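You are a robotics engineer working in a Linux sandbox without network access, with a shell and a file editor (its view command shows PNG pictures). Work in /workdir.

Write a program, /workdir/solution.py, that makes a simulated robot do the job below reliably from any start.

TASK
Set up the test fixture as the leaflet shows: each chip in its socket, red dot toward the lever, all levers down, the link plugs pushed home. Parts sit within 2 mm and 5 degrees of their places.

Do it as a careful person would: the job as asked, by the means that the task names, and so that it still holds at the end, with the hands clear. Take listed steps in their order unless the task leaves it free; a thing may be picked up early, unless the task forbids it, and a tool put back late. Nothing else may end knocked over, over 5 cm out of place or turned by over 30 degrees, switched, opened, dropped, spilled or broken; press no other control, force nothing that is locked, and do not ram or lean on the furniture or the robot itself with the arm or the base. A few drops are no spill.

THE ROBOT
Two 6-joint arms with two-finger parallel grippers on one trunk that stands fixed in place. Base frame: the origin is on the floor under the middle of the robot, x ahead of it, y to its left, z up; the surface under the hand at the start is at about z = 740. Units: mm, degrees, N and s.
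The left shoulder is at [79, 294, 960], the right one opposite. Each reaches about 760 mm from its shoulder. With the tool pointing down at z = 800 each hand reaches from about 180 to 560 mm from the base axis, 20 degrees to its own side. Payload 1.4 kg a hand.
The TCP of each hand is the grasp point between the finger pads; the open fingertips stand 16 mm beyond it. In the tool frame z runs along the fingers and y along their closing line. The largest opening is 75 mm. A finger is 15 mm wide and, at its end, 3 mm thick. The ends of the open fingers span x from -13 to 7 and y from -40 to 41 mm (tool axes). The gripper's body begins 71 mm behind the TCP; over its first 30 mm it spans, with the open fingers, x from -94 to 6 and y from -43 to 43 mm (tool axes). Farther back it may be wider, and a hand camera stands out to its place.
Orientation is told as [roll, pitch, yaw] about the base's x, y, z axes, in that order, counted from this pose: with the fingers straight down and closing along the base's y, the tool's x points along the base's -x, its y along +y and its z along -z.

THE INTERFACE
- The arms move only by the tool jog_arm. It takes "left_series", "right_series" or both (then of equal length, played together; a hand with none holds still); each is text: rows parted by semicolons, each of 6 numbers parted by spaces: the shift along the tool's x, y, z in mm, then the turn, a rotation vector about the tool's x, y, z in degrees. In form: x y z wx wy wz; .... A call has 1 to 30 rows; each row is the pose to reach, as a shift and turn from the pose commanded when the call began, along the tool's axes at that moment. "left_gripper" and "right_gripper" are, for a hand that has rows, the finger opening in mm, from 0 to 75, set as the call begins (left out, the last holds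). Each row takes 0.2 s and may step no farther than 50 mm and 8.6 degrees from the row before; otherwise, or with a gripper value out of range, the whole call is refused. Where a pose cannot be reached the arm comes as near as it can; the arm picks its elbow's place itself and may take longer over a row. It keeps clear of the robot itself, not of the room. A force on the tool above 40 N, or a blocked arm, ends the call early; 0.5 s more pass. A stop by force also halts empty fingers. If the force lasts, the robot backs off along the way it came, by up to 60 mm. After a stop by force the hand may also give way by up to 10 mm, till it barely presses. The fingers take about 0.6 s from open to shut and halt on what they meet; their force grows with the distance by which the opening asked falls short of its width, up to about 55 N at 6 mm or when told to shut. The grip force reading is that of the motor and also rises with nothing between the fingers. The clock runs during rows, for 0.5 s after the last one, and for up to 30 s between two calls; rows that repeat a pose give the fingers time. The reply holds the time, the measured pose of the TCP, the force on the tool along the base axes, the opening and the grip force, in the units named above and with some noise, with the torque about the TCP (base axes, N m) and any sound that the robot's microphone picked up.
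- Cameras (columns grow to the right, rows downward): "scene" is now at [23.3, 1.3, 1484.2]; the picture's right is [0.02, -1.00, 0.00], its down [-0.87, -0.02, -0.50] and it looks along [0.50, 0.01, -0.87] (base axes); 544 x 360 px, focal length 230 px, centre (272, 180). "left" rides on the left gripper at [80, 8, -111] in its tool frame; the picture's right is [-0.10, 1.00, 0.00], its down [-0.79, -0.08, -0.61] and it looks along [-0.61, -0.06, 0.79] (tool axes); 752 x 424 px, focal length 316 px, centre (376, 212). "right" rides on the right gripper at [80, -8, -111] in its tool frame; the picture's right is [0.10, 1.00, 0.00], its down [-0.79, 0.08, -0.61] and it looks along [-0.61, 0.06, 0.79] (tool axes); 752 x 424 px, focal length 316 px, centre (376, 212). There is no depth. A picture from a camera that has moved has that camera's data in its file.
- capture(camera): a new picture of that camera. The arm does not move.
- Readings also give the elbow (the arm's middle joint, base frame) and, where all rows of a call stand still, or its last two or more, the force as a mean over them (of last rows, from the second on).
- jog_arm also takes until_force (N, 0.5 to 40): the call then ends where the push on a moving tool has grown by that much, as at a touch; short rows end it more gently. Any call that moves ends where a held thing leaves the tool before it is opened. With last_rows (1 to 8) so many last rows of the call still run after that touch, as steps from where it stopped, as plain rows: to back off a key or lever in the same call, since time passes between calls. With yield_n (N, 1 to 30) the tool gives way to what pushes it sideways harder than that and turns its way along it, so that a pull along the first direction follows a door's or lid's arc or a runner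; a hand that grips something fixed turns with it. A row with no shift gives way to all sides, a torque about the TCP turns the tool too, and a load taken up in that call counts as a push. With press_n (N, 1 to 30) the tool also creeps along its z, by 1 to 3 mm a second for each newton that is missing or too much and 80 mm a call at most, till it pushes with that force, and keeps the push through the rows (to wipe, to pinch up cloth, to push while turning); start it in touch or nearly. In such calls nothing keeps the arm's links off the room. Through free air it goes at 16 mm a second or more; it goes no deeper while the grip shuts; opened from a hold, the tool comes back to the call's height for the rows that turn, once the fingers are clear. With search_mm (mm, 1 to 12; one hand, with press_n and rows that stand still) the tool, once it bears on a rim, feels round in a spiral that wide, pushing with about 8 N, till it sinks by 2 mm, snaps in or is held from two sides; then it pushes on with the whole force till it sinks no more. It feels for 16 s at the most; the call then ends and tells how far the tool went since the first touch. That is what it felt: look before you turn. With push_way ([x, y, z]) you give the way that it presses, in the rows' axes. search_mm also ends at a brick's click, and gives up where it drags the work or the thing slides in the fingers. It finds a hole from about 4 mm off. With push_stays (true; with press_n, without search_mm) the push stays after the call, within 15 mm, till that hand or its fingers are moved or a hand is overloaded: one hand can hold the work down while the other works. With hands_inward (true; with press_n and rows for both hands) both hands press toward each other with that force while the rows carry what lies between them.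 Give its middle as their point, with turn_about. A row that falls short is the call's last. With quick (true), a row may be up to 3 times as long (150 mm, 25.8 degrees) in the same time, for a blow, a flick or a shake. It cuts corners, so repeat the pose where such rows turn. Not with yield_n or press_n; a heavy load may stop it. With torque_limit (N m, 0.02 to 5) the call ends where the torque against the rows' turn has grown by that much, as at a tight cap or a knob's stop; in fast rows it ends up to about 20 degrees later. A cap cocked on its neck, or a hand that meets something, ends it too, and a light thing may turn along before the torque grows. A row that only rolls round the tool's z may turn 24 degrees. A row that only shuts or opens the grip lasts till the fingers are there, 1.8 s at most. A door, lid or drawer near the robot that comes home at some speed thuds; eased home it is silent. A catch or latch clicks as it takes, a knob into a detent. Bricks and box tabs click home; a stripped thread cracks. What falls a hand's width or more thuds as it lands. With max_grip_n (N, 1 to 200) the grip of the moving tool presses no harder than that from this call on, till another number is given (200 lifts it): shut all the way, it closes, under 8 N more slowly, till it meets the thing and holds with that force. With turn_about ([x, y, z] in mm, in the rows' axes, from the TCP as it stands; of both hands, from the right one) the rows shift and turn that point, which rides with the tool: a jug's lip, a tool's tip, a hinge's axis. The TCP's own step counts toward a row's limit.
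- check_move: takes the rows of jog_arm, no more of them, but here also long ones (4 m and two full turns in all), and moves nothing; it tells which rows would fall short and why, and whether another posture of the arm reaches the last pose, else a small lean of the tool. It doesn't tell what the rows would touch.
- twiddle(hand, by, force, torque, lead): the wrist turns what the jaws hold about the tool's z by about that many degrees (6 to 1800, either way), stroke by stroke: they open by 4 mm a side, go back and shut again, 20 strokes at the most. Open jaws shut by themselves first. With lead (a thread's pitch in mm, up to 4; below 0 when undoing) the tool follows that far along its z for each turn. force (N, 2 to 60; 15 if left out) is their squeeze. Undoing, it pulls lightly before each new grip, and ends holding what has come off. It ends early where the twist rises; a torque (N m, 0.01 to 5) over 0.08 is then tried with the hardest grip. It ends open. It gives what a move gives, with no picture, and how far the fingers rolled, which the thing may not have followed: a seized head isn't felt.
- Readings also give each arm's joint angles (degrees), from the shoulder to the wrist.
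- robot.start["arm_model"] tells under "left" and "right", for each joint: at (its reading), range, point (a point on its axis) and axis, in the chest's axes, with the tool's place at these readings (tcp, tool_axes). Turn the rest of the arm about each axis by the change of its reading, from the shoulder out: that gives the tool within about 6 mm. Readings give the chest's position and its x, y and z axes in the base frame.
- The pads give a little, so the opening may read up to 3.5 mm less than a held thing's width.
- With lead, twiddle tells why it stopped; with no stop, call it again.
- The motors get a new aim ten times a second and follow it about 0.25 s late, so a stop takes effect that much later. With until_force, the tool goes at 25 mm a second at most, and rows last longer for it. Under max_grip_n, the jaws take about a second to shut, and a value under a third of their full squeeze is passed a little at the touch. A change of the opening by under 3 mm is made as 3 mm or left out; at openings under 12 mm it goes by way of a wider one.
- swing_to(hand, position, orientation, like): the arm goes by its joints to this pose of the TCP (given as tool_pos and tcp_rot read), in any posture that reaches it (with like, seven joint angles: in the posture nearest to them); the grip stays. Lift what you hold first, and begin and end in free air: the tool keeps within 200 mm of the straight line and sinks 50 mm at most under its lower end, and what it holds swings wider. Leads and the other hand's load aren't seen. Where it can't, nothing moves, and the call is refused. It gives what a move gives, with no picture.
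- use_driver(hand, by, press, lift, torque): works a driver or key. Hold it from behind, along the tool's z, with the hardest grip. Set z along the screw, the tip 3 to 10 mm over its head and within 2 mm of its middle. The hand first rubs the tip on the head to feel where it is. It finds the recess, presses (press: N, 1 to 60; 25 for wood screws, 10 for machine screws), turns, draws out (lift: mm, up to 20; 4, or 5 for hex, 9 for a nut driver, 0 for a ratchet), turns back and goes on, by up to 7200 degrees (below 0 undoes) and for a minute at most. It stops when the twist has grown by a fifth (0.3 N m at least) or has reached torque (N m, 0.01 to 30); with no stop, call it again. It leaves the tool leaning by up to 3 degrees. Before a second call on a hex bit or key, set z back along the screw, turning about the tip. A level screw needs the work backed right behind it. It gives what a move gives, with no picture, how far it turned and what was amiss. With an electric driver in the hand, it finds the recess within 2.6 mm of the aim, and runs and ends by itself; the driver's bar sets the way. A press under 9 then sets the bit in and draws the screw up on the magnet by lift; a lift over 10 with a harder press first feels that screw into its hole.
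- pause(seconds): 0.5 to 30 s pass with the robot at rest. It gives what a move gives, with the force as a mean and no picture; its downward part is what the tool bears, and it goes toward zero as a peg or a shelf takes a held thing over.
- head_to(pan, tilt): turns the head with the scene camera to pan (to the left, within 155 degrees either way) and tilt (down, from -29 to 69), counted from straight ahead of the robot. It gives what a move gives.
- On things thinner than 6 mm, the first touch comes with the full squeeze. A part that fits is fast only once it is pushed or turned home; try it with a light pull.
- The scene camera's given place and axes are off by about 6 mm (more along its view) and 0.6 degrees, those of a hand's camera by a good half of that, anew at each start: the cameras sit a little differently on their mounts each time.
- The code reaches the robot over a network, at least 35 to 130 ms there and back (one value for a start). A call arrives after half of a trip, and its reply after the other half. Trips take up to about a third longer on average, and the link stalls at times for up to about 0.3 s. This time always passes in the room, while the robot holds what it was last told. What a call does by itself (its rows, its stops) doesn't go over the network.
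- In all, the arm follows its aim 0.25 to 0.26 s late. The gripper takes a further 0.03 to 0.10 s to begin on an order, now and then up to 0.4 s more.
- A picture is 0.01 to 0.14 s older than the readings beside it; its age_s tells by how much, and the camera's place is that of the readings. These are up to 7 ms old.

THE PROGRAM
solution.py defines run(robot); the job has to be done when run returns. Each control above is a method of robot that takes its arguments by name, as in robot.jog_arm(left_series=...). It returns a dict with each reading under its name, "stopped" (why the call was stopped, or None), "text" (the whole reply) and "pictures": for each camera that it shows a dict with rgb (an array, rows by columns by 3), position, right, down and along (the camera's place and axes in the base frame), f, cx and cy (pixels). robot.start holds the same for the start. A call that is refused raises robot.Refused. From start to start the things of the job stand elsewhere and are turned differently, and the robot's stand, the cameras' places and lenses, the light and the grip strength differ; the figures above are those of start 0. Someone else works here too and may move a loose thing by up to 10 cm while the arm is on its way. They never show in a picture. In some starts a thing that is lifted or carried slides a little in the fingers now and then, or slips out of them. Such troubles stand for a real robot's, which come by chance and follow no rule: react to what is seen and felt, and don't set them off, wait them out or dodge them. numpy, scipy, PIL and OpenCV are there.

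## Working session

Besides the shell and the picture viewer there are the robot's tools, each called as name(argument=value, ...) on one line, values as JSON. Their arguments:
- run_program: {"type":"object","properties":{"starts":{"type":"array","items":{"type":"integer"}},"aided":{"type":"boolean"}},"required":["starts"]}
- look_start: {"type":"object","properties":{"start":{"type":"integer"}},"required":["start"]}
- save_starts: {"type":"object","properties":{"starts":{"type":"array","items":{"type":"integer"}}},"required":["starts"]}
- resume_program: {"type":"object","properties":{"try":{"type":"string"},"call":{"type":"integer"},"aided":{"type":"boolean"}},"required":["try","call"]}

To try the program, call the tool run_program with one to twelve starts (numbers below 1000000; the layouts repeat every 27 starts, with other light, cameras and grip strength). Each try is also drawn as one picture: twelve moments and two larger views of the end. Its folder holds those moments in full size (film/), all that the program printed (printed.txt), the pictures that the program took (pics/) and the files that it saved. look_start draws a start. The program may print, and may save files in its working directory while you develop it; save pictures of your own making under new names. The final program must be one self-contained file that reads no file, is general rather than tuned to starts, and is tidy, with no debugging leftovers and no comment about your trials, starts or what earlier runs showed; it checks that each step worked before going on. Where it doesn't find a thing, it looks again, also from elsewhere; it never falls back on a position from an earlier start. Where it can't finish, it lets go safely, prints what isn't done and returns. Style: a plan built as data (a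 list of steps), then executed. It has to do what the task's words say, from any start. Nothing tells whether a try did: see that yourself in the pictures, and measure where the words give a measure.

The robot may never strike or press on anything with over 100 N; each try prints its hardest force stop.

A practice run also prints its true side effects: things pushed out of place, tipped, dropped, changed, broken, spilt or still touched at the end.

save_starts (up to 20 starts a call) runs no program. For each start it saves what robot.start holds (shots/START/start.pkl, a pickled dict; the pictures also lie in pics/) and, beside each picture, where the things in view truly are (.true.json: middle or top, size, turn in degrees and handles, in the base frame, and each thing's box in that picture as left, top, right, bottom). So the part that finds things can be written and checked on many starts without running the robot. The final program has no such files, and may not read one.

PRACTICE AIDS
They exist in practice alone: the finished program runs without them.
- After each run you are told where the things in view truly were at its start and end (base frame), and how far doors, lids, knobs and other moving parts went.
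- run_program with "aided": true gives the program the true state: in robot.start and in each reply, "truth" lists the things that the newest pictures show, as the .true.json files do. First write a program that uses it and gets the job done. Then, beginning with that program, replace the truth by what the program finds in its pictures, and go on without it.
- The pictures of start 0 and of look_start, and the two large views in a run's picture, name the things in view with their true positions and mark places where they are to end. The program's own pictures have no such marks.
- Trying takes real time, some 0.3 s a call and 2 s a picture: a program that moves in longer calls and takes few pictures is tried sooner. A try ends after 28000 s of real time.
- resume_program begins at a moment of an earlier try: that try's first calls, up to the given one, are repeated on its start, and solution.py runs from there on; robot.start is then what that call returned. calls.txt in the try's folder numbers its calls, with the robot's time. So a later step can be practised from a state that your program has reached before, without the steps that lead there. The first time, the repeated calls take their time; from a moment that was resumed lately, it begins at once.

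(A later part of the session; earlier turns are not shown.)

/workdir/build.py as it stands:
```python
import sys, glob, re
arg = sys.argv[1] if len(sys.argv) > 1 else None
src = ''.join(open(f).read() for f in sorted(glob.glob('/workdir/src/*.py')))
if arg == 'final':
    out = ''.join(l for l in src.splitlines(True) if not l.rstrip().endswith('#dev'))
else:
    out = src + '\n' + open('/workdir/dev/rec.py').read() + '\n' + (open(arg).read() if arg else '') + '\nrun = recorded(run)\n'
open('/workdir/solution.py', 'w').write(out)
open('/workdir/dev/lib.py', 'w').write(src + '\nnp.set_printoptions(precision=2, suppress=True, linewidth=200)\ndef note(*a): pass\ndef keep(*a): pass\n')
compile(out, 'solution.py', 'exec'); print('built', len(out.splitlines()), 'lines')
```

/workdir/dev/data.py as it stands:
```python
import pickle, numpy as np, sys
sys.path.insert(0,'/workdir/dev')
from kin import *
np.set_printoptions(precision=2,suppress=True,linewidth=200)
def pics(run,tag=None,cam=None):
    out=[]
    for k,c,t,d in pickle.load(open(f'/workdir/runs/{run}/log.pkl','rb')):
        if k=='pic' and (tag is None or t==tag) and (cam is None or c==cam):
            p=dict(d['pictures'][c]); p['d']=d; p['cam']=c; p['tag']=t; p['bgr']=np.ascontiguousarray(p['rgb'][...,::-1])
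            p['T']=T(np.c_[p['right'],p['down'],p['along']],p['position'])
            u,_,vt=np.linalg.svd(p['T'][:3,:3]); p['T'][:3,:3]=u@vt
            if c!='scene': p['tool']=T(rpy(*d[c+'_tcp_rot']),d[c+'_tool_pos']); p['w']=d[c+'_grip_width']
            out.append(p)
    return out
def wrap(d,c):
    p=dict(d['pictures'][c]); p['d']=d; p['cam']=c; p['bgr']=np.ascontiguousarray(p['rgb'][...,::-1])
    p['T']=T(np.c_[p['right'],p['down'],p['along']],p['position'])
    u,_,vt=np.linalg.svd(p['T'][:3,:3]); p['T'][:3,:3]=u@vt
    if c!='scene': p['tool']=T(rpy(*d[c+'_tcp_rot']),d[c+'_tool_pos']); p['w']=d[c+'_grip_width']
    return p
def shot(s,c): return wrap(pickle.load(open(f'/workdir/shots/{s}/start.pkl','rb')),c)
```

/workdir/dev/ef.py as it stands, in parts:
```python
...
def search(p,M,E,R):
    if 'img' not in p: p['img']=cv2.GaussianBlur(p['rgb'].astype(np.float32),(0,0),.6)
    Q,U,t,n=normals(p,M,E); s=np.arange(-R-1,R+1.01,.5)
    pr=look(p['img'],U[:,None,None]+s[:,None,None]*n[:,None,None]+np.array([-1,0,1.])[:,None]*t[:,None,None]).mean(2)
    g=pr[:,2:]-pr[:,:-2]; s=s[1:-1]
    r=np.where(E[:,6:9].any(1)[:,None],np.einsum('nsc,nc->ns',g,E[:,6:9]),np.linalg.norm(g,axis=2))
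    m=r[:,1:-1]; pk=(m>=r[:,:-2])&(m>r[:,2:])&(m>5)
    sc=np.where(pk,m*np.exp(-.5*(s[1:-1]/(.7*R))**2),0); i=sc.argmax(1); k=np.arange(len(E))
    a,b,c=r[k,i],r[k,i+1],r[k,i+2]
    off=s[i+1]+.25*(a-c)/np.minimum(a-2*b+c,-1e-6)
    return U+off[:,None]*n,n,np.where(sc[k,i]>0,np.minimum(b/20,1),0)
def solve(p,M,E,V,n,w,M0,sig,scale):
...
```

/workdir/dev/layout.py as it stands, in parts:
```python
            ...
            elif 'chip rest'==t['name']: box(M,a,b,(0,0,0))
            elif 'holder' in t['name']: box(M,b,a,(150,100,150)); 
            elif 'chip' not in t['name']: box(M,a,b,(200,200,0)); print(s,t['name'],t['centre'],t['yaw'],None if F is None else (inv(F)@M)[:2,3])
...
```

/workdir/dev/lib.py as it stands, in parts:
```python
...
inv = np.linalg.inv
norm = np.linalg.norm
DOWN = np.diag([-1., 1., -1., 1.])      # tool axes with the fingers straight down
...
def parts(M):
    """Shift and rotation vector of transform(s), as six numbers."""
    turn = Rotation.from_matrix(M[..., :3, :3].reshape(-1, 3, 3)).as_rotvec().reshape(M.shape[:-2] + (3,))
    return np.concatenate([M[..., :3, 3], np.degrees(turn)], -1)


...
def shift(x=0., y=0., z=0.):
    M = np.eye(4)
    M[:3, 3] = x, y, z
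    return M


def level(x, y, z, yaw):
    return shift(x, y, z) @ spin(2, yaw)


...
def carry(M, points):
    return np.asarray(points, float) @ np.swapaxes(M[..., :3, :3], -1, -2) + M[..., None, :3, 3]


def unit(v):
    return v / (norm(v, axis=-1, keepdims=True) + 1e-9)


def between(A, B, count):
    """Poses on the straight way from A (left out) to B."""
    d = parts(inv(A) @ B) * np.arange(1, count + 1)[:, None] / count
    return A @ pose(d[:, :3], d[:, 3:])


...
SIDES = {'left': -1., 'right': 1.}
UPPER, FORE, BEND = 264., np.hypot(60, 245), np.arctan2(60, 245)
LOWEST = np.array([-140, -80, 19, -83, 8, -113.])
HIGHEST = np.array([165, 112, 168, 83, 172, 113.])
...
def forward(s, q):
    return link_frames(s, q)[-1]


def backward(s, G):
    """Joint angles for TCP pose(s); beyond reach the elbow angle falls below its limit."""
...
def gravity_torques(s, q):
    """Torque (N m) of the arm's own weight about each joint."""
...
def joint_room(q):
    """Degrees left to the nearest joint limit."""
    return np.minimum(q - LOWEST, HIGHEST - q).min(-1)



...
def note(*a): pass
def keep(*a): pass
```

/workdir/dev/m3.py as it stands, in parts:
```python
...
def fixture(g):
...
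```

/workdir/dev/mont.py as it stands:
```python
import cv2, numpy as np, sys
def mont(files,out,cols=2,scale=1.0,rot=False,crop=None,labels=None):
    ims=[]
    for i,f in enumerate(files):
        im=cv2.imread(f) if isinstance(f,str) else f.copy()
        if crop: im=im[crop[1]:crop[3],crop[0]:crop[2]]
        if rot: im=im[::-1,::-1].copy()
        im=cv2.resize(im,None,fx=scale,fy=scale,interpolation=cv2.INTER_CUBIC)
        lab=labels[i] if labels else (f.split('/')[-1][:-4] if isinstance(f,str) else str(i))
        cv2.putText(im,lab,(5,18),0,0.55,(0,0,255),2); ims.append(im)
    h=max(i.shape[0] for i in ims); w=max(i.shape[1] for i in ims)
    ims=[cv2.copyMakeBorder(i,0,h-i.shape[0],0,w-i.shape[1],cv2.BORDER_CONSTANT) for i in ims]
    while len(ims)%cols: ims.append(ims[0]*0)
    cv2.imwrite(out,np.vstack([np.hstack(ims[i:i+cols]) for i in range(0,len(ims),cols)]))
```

View /workdir/v/a.png

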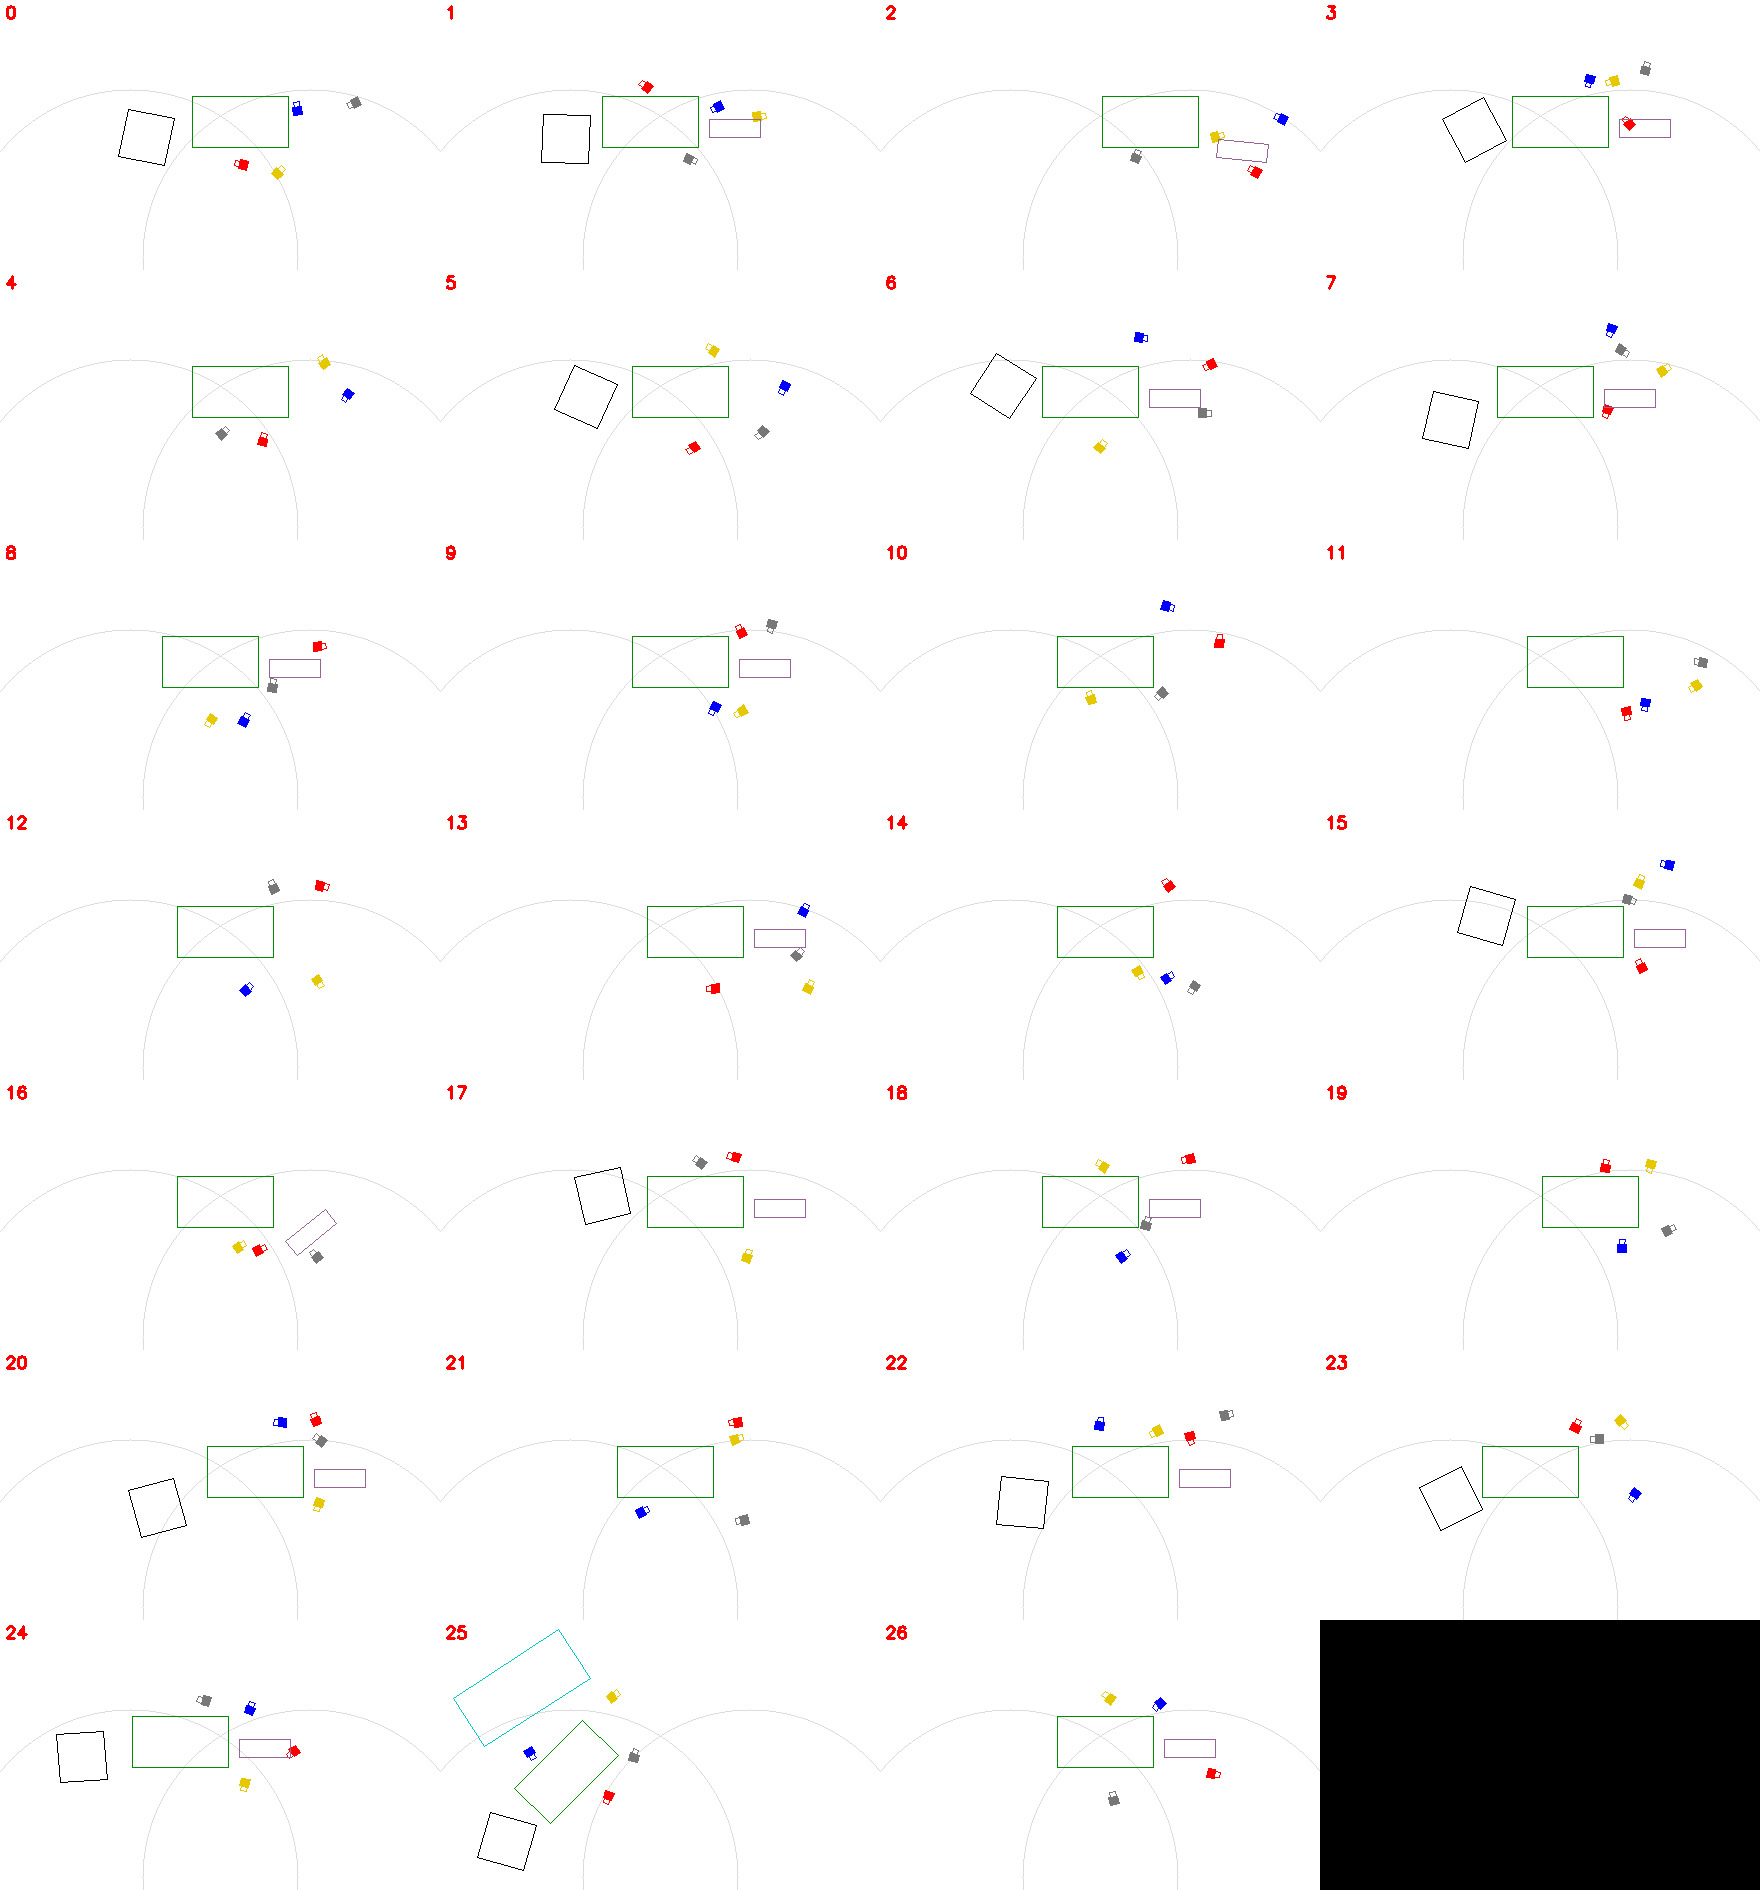

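```bash
cd /workdir && sed -i 's/box(M,b,a,(150,100,150))/box(M,a,b,(150,100,150))/' dev/layout.py && cat > src/30_vision.py <<'E'
# ---------------------------------------------------------------- fitting outlines to pictures
# An outline is an array of rows: a point, the edge's direction (the inside lies to its left), and
# the change of colour from the outside to the inside.

class View:
    """A picture and its camera's pose; cover lists convex bodies that hide part of it."""

    def __init__(self, picture, camera, cover=()):
        self.rgb = picture['rgb'].astype(np.float32)
        self.soft = cv2.GaussianBlur(self.rgb, (0, 0), .6)
        self.f, self.centre = picture['f'], np.array([picture['cx'] - .5, picture['cy'] - .5])
        self.camera = camera
        self.open = np.zeros(self.rgb.shape[:2], np.uint8)
        self.open[4:-4, 4:-4] = 1
        for corners in cover:
            self.hide(corners)

    def hide(self, corners):
        hull = cv2.convexHull(np.clip(np.rint(self.pixels(corners)), -9999, 9999).astype(np.int32))
        cv2.fillConvexPoly(self.open, hull, 0)
        cv2.polylines(self.open, [hull], True, 0, 5)

    def project(self, Q):
        return Q[..., :2] / np.maximum(Q[..., 2:], 1.) * self.f + self.centre

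    def pixels(self, points):
        return self.project(carry(inv(self.camera), points))

    def on_level(self, pixels, z):
        """Where the rays of these pixels come down to height z."""
        pixels = np.asarray(pixels, float)
        rays = np.concatenate([(pixels - self.centre) / self.f, np.ones(pixels.shape[:-1] + (1,))], -1)
        rays = rays @ self.camera[:3, :3].T
        return self.camera[:3, 3] + rays * (z - self.camera[2, 3]) / np.minimum(rays[..., 2:], -1e-3)

    def sees(self, points):
        return nearest(self.open, self.pixels(points)) > 0

    def colour(self, points):
        """Median colour of those points that are in sight, or None."""
        seen = self.sees(points)
        return np.median(nearest(self.soft, self.pixels(points)[seen]), 0) if seen.any() else None

    def edges(self, X, outline):
        """Pixels and inward normals of an outline at the pose(s) X."""
        M = inv(self.camera) @ X
        at = self.project(carry(M, outline[:, :3]))
        along = unit(self.project(carry(M, outline[:, :3] + .1 * outline[:, 3:6])) - at)
        return at, along[..., ::-1] * [1, -1]


def nearest(image, pixels):
    at = np.clip(np.rint(pixels), 0, [image.shape[1] - 1, image.shape[0] - 1]).astype(int)
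    return image[at[..., 1], at[..., 0]]


def sample(image, pixels):
    grid = pixels.astype(np.float32).reshape(len(pixels), -1, 2)
    return cv2.remap(image, grid, None, cv2.INTER_LINEAR, borderMode=cv2.BORDER_REPLICATE).reshape(
        pixels.shape[:-1] + image.shape[2:])


def edge(a, b, change, step=3., trim=1.):
    a, b = np.array(a, float), np.array(b, float)
    length = norm(b - a)
    count = max(1, round((length - 2 * trim) / step))
    at = trim + (np.arange(count) + .5) * (length - 2 * trim) / count
    return np.c_[a + at[:, None] * unit(b - a), np.tile(np.r_[unit(b - a), unit(np.array(change, float))], (count, 1))]


def rectangle(x, y, z, half_x, half_y, change, step=3., trim=1., sides=(0, 1, 2, 3)):
    c = [(x + i * half_x, y + j * half_y, z) for i, j in ((-1, -1), (1, -1), (1, 1), (-1, 1), (-1, -1))]
    return np.vstack([edge(c[k], c[k + 1], change, step, trim) for k in sides])


def circle(x, y, z, radius, change, count=8):
    a = np.arange(count) * 2 * np.pi / count
    return np.c_[x + radius * np.cos(a), y + radius * np.sin(a), np.full(count, z), -np.sin(a), np.cos(a), 0 * a,
                 np.tile(unit(np.array(change, float)), (count, 1))]


def box(low, high):
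    return np.array([(x, y, z) for x in (low[0], high[0]) for y in (low[1], high[1]) for z in (low[2], high[2])], float)


def behind(eye, points, low, high):
    """Which points the box hides from the eye."""
    way = points - eye
    way = np.where(abs(way) < 1e-9, 1e-9, way)
    a, b = (np.array(low) - eye) / way, (np.array(high) - eye) / way
    enter, leave = np.minimum(a, b).max(1), np.maximum(a, b).min(1)
    return (enter < leave) & (enter < 1 - .6 / norm(way, axis=1)) & (leave > 0)


def in_sight(view, shape, X):
    """The part of a shape's outline that the view shows; a shape maps an eye's place to an outline."""
    outline = shape((inv(X) @ view.camera)[:3, 3])
    return outline[view.sees(carry(X, outline[:, :3]))]


def grid(*ranges):
    """All combinations of (reach, step) ranges about zero."""
    axes = [np.arange(-round(reach / step), round(reach / step) + 1) * step for reach, step in ranges]
    return np.stack(np.meshgrid(*axes, indexing='ij'), -1).reshape(-1, len(axes))


def match(view, outline, poses, blur, limit=30.):
    """How well the picture's edges agree with an outline at each of many poses."""
    image = cv2.GaussianBlur(view.rgb, (0, 0), blur)
    slopes = np.dstack([cv2.Sobel(image, -1, 1, 0), cv2.Sobel(image, -1, 0, 1)]) * (blur / 3.2) * view.open[..., None]
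    scores = []
    for some in np.array_split(poses, 1 + len(poses) * len(outline) // 200000):
        at, inward = view.edges(some, outline)
        slope = np.einsum('pnkc,nc->pnk', nearest(slopes, at).reshape(at.shape[:2] + (2, 3)), outline[:, 6:9])
        scores.append(np.clip((slope * inward).sum(-1), -limit, limit).mean(1))
    return np.concatenate(scores)


def trace(view, X, outline, reach):
    """For each row the strongest fitting edge within reach pixels: its place, normal and weight."""
    at, inward = view.edges(X, outline)
    steps = np.arange(-reach - 1, reach + 1.01, .5)
    strip = (at[:, None, None] + steps[:, None, None] * inward[:, None, None]
             + np.array([-1, 0, 1.])[:, None] * (inward[:, ::-1] * [1, -1])[:, None, None])
    profile = sample(view.soft, strip).mean(2)
    slope = np.einsum('nsc,nc->ns', profile[:, 2:] - profile[:, :-2], outline[:, 6:9])
    middle, steps = slope[:, 1:-1], steps[2:-2]
    peaks = (middle >= slope[:, :-2]) & (middle > slope[:, 2:]) & (middle > 4)
    merit = np.where(peaks, middle * np.exp(-.5 * (steps / (.7 * reach)) ** 2), 0)
    best, rows = merit.argmax(1), np.arange(len(outline))
    a, b, c = slope[rows, best], slope[rows, best + 1], slope[rows, best + 2]
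    found = merit[rows, best] > 0
    off = np.where(found, steps[best] + .25 * (a - c) / np.minimum(a - 2 * b + c, -1e-6), 0)
    return at + off[:, None] * inward, inward, np.where(found, np.minimum(b / 20, 1), 0)


class Fit:
    """A shape fitted to a view, beginning at start. It is expected at the pose guess, give or take
    doubt (three shifts, three turns) along the axes of the frame about. Gives the pose, the share
    and the number of outline rows that agree, and what the picture tells in that frame."""

    def __init__(self, view, shape, guess, doubt, about=None, start=None, reaches=(6, 4, 3, 2)):
        about = guess if about is None else about
        local, seen = inv(about) @ guess, inv(view.camera) @ about
        change = np.eye(4) if start is None else inv(about) @ start @ inv(local)
        prior = 1 / np.array(doubt, float) ** 2
        self.pose, self.share, self.count, self.information = guess, 0., 0, np.zeros((6, 6))
        for reach in reaches:
            outline = in_sight(view, shape, about @ change @ local)
            if len(outline) < 8:
                return
            target, inward, weight = trace(view, about @ change @ local, outline, reach)
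            for _ in range(4):
                P = carry(change @ local, outline[:, :3])
                Q = carry(seen, P)
                miss = ((view.project(Q) - target) * inward).sum(1)
                pull = np.c_[inward, -(inward * Q[:, :2]).sum(1) / Q[:, 2]] * view.f / Q[:, 2:] @ seen[:3, :3]
                J = np.c_[pull, np.radians(np.cross(P, pull))]
                W = weight / (1 + (miss / (.4 * reach)) ** 2) ** 2 / .7 ** 2
                information = J.T @ (J * W[:, None])
                step = -np.linalg.solve(information + np.diag(prior), J.T @ (W * miss) + prior * parts(change))
                change = pose(step[:3], step[3:]) @ change
        agree = (weight > 0) & (abs(miss) < 1)
        self.pose, self.share, self.count, self.information = about @ change @ local, agree.mean(), agree.sum(), information


E
cat > src/35_shapes.py <<'E'
# ---------------------------------------------------------------- shapes
# Fixture frame: the middle of the board's top, x from the levers to the jacks, y along the row.

BOARD = 773.6
STATIONS = 125. - 50 * np.arange(6)
SOCKET_X, SOCKET_TOP, JACK_X = -25., 10.95, 55.45
PADS = {0: (1, 0, .2), 2: (1, .6, .3), 3: (.3, .1, 1), 5: (1, .6, 1)}
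BRIGHTER, DARKER = (1, 1, 1), (-1, -1, -1)


def fixture_outline():
    rows = [rectangle(0, 0, 0, 81, 155.8, (-1, -.5, -1), 6, 14, (0, 2, 3)), rectangle(0, 0, 0, 81, 155.8, (-.5, 0, -1), 6, 14, (1,))]
    for k, y in enumerate(STATIONS):
        if k in PADS:
            rows.append(rectangle(JACK_X, y, 0, 11.6, 20.4, PADS[k], 3, 2))
        rows += [circle(JACK_X, y + side * 9.5, 0, 2.1, DARKER) for side in (-1, 1)]
        rows.append(rectangle(-70.65, y + 4.5, 0, 5.4, 7, (1, .4, 1), 3, 1.5))
        rows.append(rectangle(-27.8, y, SOCKET_TOP, 32.9, 11.5, BRIGHTER, 4, 2))
        rows += [rectangle(-24.5, y + side * 7.63, SOCKET_TOP, 24.5, 1.6, DARKER, 5, 1, (0, 2)) for side in (-1, 1)]
    return np.vstack(rows)


FIXTURE_OUTLINE = fixture_outline()


def fixture_shape(eye, extras=()):
    """extras: boxes (low, high) of what else stands on the board."""
    points = FIXTURE_OUTLINE[:, :3]
    hidden = np.zeros(len(points), bool)
    for y in STATIONS:
        hidden |= behind(eye, points, (-61, y - 12.5, 0), (6.5, y + 12.5, 11.5)) & (points[:, 2] < 5)
    for low, high in extras:
        hidden |= behind(eye, points, low, high)
    return FIXTURE_OUTLINE[~hidden]


# Tool frame; y counts from the finger's pad.
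FINGER_EDGE = np.array([(-43.47, 1.9, -26.79), (-28.33, .89, -9.8), (-17.98, .18, 1.57), (-5.29, .12, 15.36), (5.01, .18, 15.59),
                        (5.98, 2.54, 15.39), (5.85, 7.48, -11.72), (6.01, 14.59, -29.02), (5.96, 21.96, -46.45)])
FINGER_PARTS = (np.array([(6, 0, 15.6), (6, 2.6, 15.6), (-5.3, 0, 15.6), (-5.3, 2.6, 15.6),
                          (6, 0, -11.7), (6, 7.5, -11.7), (-30, 0, -11.7), (-30, 6, -11.7)]),
                np.array([(6, 0, -11.7), (6, 7.5, -11.7), (-30, 0, -11.7), (-30, 6, -11.7),
                          (6, 0, -47), (6, 22.5, -47), (-68, 0, -47), (-68, 14, -47)]),
                np.array([(6, 0, -47), (6, 22.5, -47), (-68, 0, -47), (-68, 14, -47),
                          (6, 0, -63), (6, 23, -63), (-94, 0, -63), (-94, 14, -63)]))
BODY = box((-94, -46, -130), (7, 46, -60))
LENS = box((62, -24, -135), (100, 24, -98))


def finger_outline(opening):
    rows = []
    for side in (1, -1):
        corners = (FINGER_EDGE + [0, opening / 2, 0]) * [1, side, 1]
        corners = corners[::-side]
        rows += [edge(a, b, DARKER, 2.5, .15 * norm(b - a)) for a, b in zip(corners, corners[1:])]
    return np.vstack(rows)


def gripper_parts(opening):
    """Convex parts of the fingers and the gripper's body."""
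    return [(part + [0, opening / 2, 0]) * [1, side, 1] for part in FINGER_PARTS for side in (1, -1)] + [BODY]


E
cat > src/40_arm.py <<'E'
# ---------------------------------------------------------------- one arm with its camera

FRICTION_BAND = np.array([.2, .65, .2, .2, .2, 0])      # how far each joint trails its command
ERROR_DOUBT = np.r_[12, 12, 12, 2.5, 2.5, 2.5, [3.5] * 6, .2, .3, .8, 1.]
JOINT_SETS = np.array([[m >> k & 1 for k in range(5)] + [1] for m in range(32)], bool)


class Trouble(Exception):
    """A step did not work out."""


def camera_of(picture):
    u, _, vt = np.linalg.svd(np.c_[picture['right'], picture['down'], picture['along']])
    camera = shift(*picture['position'])
    camera[:3, :3] = u @ vt
    return camera


class Arm:
    """Moves a soft arm whose readings are off: a model of that error is learnt from the fixture."""

    def __init__(self, robot, side):
        self.robot, self.side, self.s = robot, side, SIDES[side]
        self.read(robot.start)
        self.mount = inv(self.reading) @ camera_of(robot.start['pictures'][side])
        self.sent, self.aim, self.way = self.q.copy(), self.q.copy(), np.zeros(6)
        self.error, self.hub, self.sightings = np.zeros(len(ERROR_DOUBT)), shift(500, 0, BOARD), []
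        self.touch_up = np.eye(4)       # what the latest picture adds to the model
        self.lost_track = False

    def read(self, reply):
        self.reading = shift(*reply[self.side + '_tool_pos'])
        self.reading[:3, :3] = Rotation.from_euler('xyz', reply[self.side + '_tcp_rot'], degrees=True).as_matrix()
        self.reading = self.reading @ DOWN
        q = np.delete(reply[self.side + '_joint angles'], 2)
        places = forward(self.s, q + np.r_[np.zeros((1, 6)), .01 * np.eye(6)])[:, :3, 3]
        J = (places[1:] - places[0]).T / .01
        self.q = q + np.linalg.solve(J.T @ J + np.eye(6), J.T @ (self.reading[:3, 3] - places[0]))
        self.opening = reply[self.side + '_grip_width']
        self.force = np.array(reply[self.side + '_ft_force'])

    # ---- where the hand truly is

    def base(self, error):
        return self.hub @ pose(error[:3], error[3:6]) @ inv(self.hub)

    def bend(self, q, error):
        return error[6:12] + np.r_[0, error[12:], 0] * gravity_torques(self.s, q)

    def model(self, q, error):
        return self.base(error) @ forward(self.s, q + self.bend(q, error))

    def pose_at(self, q):
        return self.touch_up @ self.model(q, self.error)

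    @property
    def pose(self):
        return self.pose_at(self.q)

    def joints_for(self, G):
        true = q = backward(self.s, inv(self.touch_up @ self.base(self.error)) @ G)
        for _ in range(3):
            q = true - self.bend(q, self.error)
        return np.where(true[..., 2:3] > np.degrees(BEND) + 3, q, LOWEST - 9)

    def reaches(self, G, room=0.):
        return joint_room(self.joints_for(G)) >= room

    def learn(self, G, information):
        """Take in that the TCP is truly at G, as far as the information (tool axes) goes."""
        doubt = inv(information + 1e-6 * np.eye(6)) + np.diag([.8, .8, .8, .15, .15, .15]) ** 2
        near = [k for k, seen in enumerate(self.sightings) if abs(seen[0] - self.q).max() < 3]
        if len(near) > 1:
            del self.sightings[near[0]]
        self.sightings.append((self.q.copy(), inv(G), np.linalg.cholesky(inv(doubt)).T))
        q, there, weight = map(np.array, zip(*self.sightings))

        def misses(scaled):
            miss = np.einsum('nij,nj->ni', weight, parts(there @ self.model(q, scaled * ERROR_DOUBT)))
            return np.r_[(miss / (1 + (miss ** 2).sum(1, keepdims=True) / 40) ** .25).ravel(), scaled]

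        self.error = least_squares(misses, self.error / ERROR_DOUBT, method='lm', xtol=1e-4).x * ERROR_DOUBT
        self.touch_up = G @ inv(self.model(self.q, self.error))

    # ---- pictures

    def view(self, covered=True):
        picture = self.robot.capture(camera=self.side)['pictures'][self.side]
        keep('view', self.side, picture, self.pose, self.mount, self.opening, self.q)  #dev
        cover = [carry(self.pose, part) for part in gripper_parts(self.opening)] if covered else ()
        return View(picture, self.pose @ self.mount, cover)

    def find_mount(self):
        """Measure where the camera sits from the outline of the open fingers."""
        view, outline, G = self.view(False), finger_outline(self.opening), self.pose
        poses = G @ pose(grid(*[(10, 1.25)] * 3))
        fit = Fit(view, lambda eye: outline, G, (3, 3, 3, .3, .3, .3), view.camera,
                  poses[match(view, outline, poses, 2.5).argmax()], (5, 4, 3, 2))
        note('mount', self.side, fit.share, parts(inv(fit.pose) @ G))  #dev
        if fit.share > .55:
            self.mount = inv(fit.pose) @ view.camera
        return fit.share > .55

    # ---- motion

    def swing(self, q):
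        """Go through free air to a posture; this also fixes the pose that later rows count from."""
        G = forward(self.s, q)
        self.read(self.robot.swing_to(hand=self.side, position=G[:3, 3].tolist(), like=np.insert(q, 2, 0).tolist(),
                                      orientation=Rotation.from_matrix((G @ DOWN)[:3, :3]).as_euler('xyz', degrees=True).tolist()))
        self.sent, self.aim, self.touch_up, self.lost_track = q.copy(), q.copy(), np.eye(4), False

    def send(self, aims, grip=None, squeeze=None):
        """Play joint aims. The last rows rock the wrist roll: the robot's own solver skips steps
        that are too small, and this keeps it working till it has converged."""
        aims = np.clip(np.array(aims + aims[-1:] * 2), LOWEST - 1, HIGHEST + 1)
        rows = aims.copy()
        rocked = min(4, len(rows))
        rows[-rocked:, 5] += .35 + .7 * (-1.) ** np.arange(rocked, 0, -1)
        steps, last = [], self.sent
        for row in rows:
            d = parts(inv(forward(self.s, last)) @ forward(self.s, row))
            count = 1 + int(max(norm(d[:3]) / 42, norm(d[3:]) / 7.5))
            steps += [last + (row - last) * (k + 1) / count for k in range(count)]
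            last = row
        extra = {} if grip is None else {self.side + '_gripper': float(grip)}
        if squeeze is not None:
            extra['max_grip_n'] = squeeze
        for some in np.array_split(np.array(steps), -(-len(steps) // 30)):
            series = parts(inv(forward(self.s, self.sent)) @ forward(self.s, some))
            reply = self.robot.jog_arm(**{self.side + '_series': '; '.join(' '.join(f'{v:.4f}' for v in row) for row in series)}, **extra)
            self.read(reply)
            self.sent, self.aim, extra = some[-1], aims[-1], {}
            if reply['stopped']:
                self.sent, self.aim, self.lost_track = self.q.copy(), self.q.copy(), True
                raise Trouble(f'the {self.side} arm was stopped: {reply["stopped"]}')

    def follow(self, postures, **grip):
        """Pass through postures, leading each joint by its friction band."""
        aims, last = [], self.q
        for q in postures:
            self.way = np.where(abs(q - last) > .04, np.sign(q - last), self.way)
            aims.append(q + self.way * FRICTION_BAND)
            last = q
        self.send(aims, **grip)

    def glide(self, G, speed=12., **grip):
        """Straight to G at so many mm a row."""
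        d = parts(inv(self.pose) @ G)
        postures = self.joints_for(between(self.pose, G, 1 + int(max(norm(d[:3]) / speed, norm(d[3:]) / 4))))
        if joint_room(postures[-1]) < -1.5 or joint_room(postures).min() < -4:
            raise Trouble(f'the {self.side} arm cannot reach that far')
        self.follow(postures, **grip)

    def settle(self, G, within=.6, tries=7, weights=(1, 1, 1)):
        """Close in on G. Joints move in little jerks, so each try uses as few of them as it can."""
        weights = np.r_[weights, .5, .5, .7]
        for attempt in range(tries + 1):
            here = self.pose
            miss = np.r_[G[:3, 3] - here[:3, 3], parts(G @ inv(here))[3:]] * weights
            if attempt == tries or norm(miss[:3]) < within and norm(miss[3:]) < within:
                note('  settled', attempt, miss / weights)  #dev
                return norm(miss[:3]) < within
            moved = self.pose_at(self.q + .01 * np.eye(6))
            J = (np.c_[moved[:, :3, 3] - here[:3, 3], parts(moved @ inv(here))[:, 3:]] * weights).T / .01
            steps = np.array([np.linalg.lstsq(J * used, miss, rcond=None)[0] for used in JOINT_SETS])
            cost = ((steps @ J.T - miss) ** 2 + JOINT_SETS * np.array([.3, .4, .8, .5, .15, 0]) ** 2 + .5 * steps ** 2).sum(1)
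            step = steps[cost.argmin()]
            moving = abs(step) > .03
            aim = np.where(np.sign(step) == self.way, self.aim + step, self.q + step + .8 * np.sign(step) * FRICTION_BAND)
            aim[5] = self.aim[5] + .7 * step[5]
            self.way = np.where(moving, np.sign(step), self.way)
            self.send([np.where(moving, aim, self.aim)] * 2)

    def grip(self, opening, squeeze=200, rows=4):
        self.send([self.aim] * rows, opening, squeeze)


E
cat > dev/viz.py <<'E'
import sys, pickle, glob; sys.path.insert(0,'/workdir/dev'); sys.path.insert(0,'/workdir')
from lib import *
from mont import mont
def log(run):
    d=sorted(glob.glob(f'/workdir/runs/{run}*'))[-1]; return pickle.load(open(d+'/log.pkl','rb'))
def views(run):
    out=[]
    for l in log(run):
        if l[1]=='view':
            n,_,side,pic,G,mount,w,q=l
            v=View(pic,G@mount,[carry(G,p) for p in gripper_parts(w)] if side!='scene' else ()); v.n,v.side,v.tool,v.w,v.q=n,side,G,w,q; out.append(v)
    return out
def draw(v,items=(),s=2,cover=False,crop=None,rot=True):
    im=v.rgb[...,::-1].astype(np.uint8)
    if cover: im=im.copy(); im[v.open==0,2]=140
    im=cv2.resize(im,None,fx=s,fy=s,interpolation=cv2.INTER_CUBIC)
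    for k,(shape,X) in enumerate(items):
        for u in v.pixels(carry(X,in_sight(v,shape,X)[:,:3])):
            cv2.circle(im,tuple(np.rint(((u+.5)*s-.5)*16).astype(int).clip(-1e6,1e6).astype(int).tolist()),16,[(0,0,255),(0,255,0),(255,0,255),(0,255,255)][k%4],-1,cv2.LINE_AA,4)
    if crop is not None:
        c=v.pixels(np.array([crop[0]]))[0]*s; im=cv2.getRectSubPix(im,(int(crop[1]*s),int(crop[2]*s)),tuple(c.tolist()))
    return im[::-1,::-1].copy() if rot else im
def top(v,X,hx,hy,k=6):
    g=np.stack(np.meshgrid(np.arange(-hx,hx,1/k),np.arange(hy,-hy,-1/k)),-1); P=carry(X,np.c_[g.reshape(-1,2),np.zeros(g.size//2)])
    return cv2.remap(v.rgb[...,::-1].astype(np.uint8),v.pixels(P).reshape(g.shape).astype(np.float32),None,cv2.INTER_CUBIC)
E
cat > dev/t1.py <<'E'
from viz import *
from data import pics
class Fake:
    def __init__(s,p): s.start=dict(p['d']); s.p=p
    def capture(s,camera): return {'pictures':{camera:s.p}}
FIX=level(510,30,BOARD,0); arms={}; ims=[]; out={}
def at(a,p): a.robot.p=p; a.read(p['d']); a.touch_up=np.eye(4)
for side in ('left','right'):
    p=pics('006_start28','grip',side)[0]; a=arms[side]=Arm(Fake(p),side); m0=a.mount; print(a.find_mount(),parts(inv(m0)@a.mount))
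    for p in pics('006_start28','fix',side):
        at(a,p); v=a.view(); G=a.pose; start=None
        if len(a.sightings)<3:
            poses=v.camera@pose(turn=grid((9,.6),(9,.6),(6,1.5)))@inv(v.camera)@FIX; o=in_sight(v,fixture_shape,FIX)[::3]; start=poses[match(v,o,poses,3).argmax()]
        f=Fit(v,fixture_shape,FIX,(15,15,15,5,5,5),G,start,(8,6,4,3,2)); T=FIX@inv(f.pose)@G
        a.learn(T,f.information); print(side,round(f.share,2),f.count,parts(inv(G)@T),parts(inv(a.model(a.q,a.error))@T),np.sqrt(np.diag(inv(f.information))))
    ims.append(draw(v,[(fixture_shape,f.pose)],1,True)); print(a.error)
    for p in pics('006_start28','chips',side)+pics('006_start28','plug',side):
        at(a,p); out.setdefault(p['tag'],[]).append(a.view())
pickle.dump(out,open('/tmp/v28.pkl','wb'))
ims+=[draw(out['plug'][0],[],1,True),np.vstack([top(out['chips'][k],level(413,315,759,-2),45,14,8) for k in (0,2)])]
ims+=[np.vstack([top(out['chips'][k],level(411,268,759,-2),45,14,8) for k in (4,5)]),np.hstack([top(out['plug'][k],level(528,-332,746.5,-174),22,28,8) for k in (0,1)])]
mont(ims,'/workdir/v/a.png',2)
E
python3 build.py exp/e4.py; cd dev; time python3 t1.py
```

```text
built 628 lines
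True [ 4.88  4.46  2.14 -0.06  0.16  0.07]
left 0.98 708 [ 0.68 -7.98  1.08  2.36 -4.22 -4.9 ] [ 0.02 -0.01  0.01  0.   -0.01 -0.  ] [0.17 0.15 0.18 0.05 0.06 0.04]
left 0.97 778 [ 1.07 -2.54  3.03  0.06  0.17 -0.14] [-0.19 -0.34  0.43 -0.03 -0.01 -0.03] [0.1  0.09 0.1  0.04 0.05 0.02]
left 0.98 723 [-2.46 -3.25  0.89 -0.1  -0.24  0.49] [-0.53 -0.63  0.67 -0.02 -0.15  0.33] [0.08 0.05 0.12 0.03 0.05 0.02]
left 0.98 749 [ 0.08  2.26  0.42 -0.13  0.11  0.11] [-0.02  0.94  0.13 -0.02  0.02  0.04] [0.07 0.04 0.06 0.02 0.04 0.02]
left 0.97 734 [ 1.09  1.67 -1.68 -0.07  0.05  0.01] [ 0.21  0.69 -0.8  -0.   -0.03  0.03] [0.06 0.05 0.05 0.02 0.03 0.02]
left 0.98 744 [ 0.77 -0.48  0.63  0.16  0.06  0.11] [ 0.2  -0.3   0.23  0.07  0.02  0.06] [0.06 0.05 0.05 0.03 0.03 0.02]
left 0.97 237 [-1.59  1.35 -2.33 -0.2  -0.36  0.24] [-0.67  0.27 -0.89 -0.13 -0.07  0.04] [0.09 0.14 0.29 0.13 0.09 0.05]
left 0.97 292 [-1.26  1.13 -1.52 -0.07 -0.19 -0.02] [-0.83  0.88 -1.1  -0.04 -0.12 -0.01] [0.16 0.11 0.13 0.06 0.13 0.03]
left 0.94 351 [-0.99 -1.52 -0.57 -0.22  0.04 -0.04] [-0.85 -1.31 -0.43 -0.21  0.04 -0.04] [0.12 0.23 0.2  0.13 0.08 0.04]
left 0.97 394 [ 0.76  0.89 -0.51  0.16  0.    0.08] [ 0.5   0.68 -0.39  0.14 -0.01  0.07] [0.12 0.14 0.16 0.08 0.08 0.04]
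left 0.97 662 [ 0.7   1.36 -0.08 -0.47 -0.08 -0.17] [ 0.61  0.7  -0.04 -0.23 -0.08 -0.16] [0.1  0.09 0.1  0.04 0.05 0.03]
left 0.94 669 [-2.7  -1.76  2.32 -0.23  0.58 -0.07] [-1.57 -0.18  0.62 -0.08  0.31 -0.1 ] [0.11 0.13 0.12 0.04 0.05 0.03]
[-10.25   4.47   7.11  -0.01  -0.73   0.63   0.26  -1.45   2.08  -5.59  -0.38   4.58   0.1   -0.04   0.3    1.16]
True [-2.24  0.54  1.81  0.02  0.01 -0.1 ]
right 0.99 710 [-2.82 -6.9   2.03  3.06  0.97  1.  ] [-0.01  0.   -0.01  0.    0.    0.  ] [0.18 0.14 0.21 0.05 0.06 0.04]
right 0.95 772 [ 1.67  3.28 -0.16 -0.2   0.36 -0.18] [ 0.3   0.73 -0.12  0.07  0.07 -0.08] [0.11 0.1  0.14 0.04 0.05 0.03]
right 0.98 678 [ 0.54  1.12 -0.48 -0.13  0.07 -0.1 ] [ 0.38  0.23 -0.16 -0.05  0.01 -0.07] [0.08 0.05 0.12 0.03 0.05 0.02]
right 0.97 723 [-1.43 -1.51  1.79  0.25  0.16  0.01] [-0.44 -0.72  0.81  0.04  0.08  0.09] [0.05 0.04 0.06 0.03 0.03 0.02]
right 0.98 745 [-2.09 -1.   -0.13  0.08 -0.19  0.2 ] [-0.47 -0.69  0.19 -0.01 -0.08  0.11] [0.06 0.04 0.05 0.02 0.03 0.02]
right 0.99 301 [-0.07  1.2   0.27 -0.12 -0.14 -0.05] [ 0.18  0.58  0.17 -0.02 -0.09 -0.05] [0.08 0.05 0.14 0.05 0.06 0.03]
right 0.99 343 [-0.78 -0.93 -0.9  -0.01 -0.17  0.16] [-0.23 -0.71 -0.3  -0.02 -0.08  0.1 ] [0.05 0.05 0.08 0.04 0.05 0.02]
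right 0.98 320 [-0.92  0.95  0.59  0.02  0.07  0.09] [-0.85  0.66  0.34  0.05  0.07  0.08] [0.13 0.24 0.19 0.14 0.09 0.06]
right 0.93 532 [ 1.31 -1.6   0.    0.39  0.16  0.17] [ 1.05 -0.99  0.02  0.18  0.11  0.14] [0.11 0.1  0.17 0.05 0.08 0.03]
[13.59  6.82  7.4   0.04 -1.39  0.83 -0.22 -0.57  1.21  1.77  1.38  1.55  0.08  0.1   0.4   0.77]
real	0m5.195s
user	0m4.966s
sys	0m0.498s
```

View /workdir/v/a.png

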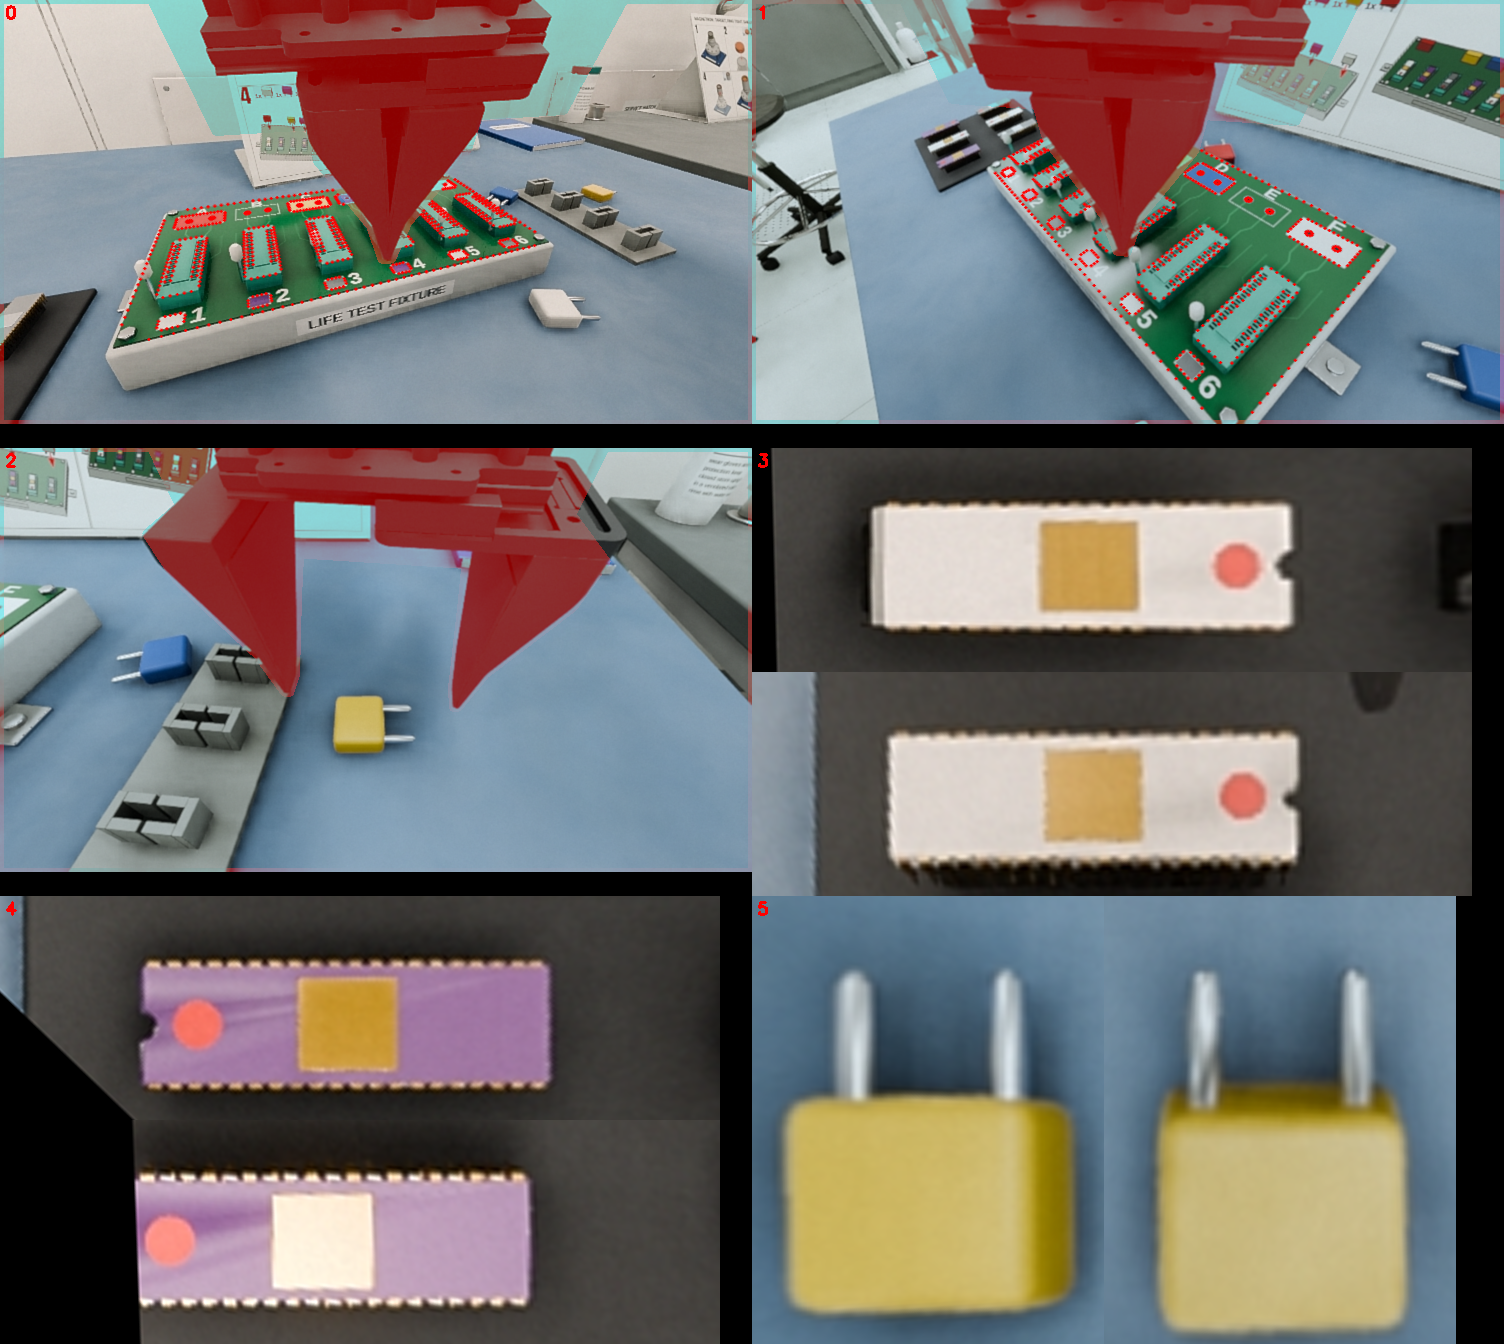

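```bash
cd /workdir && python3 -c "
import sys; sys.path.insert(0,'dev')
from data import *; from mont import *
H=pics('006_start28','hand','left')
mont([H[i]['bgr'][::-1,::-1][60:424,150:600] for i in (0,1,2,4)],'v/a.png',2,1.6)
"
```

```text
(no output)
```

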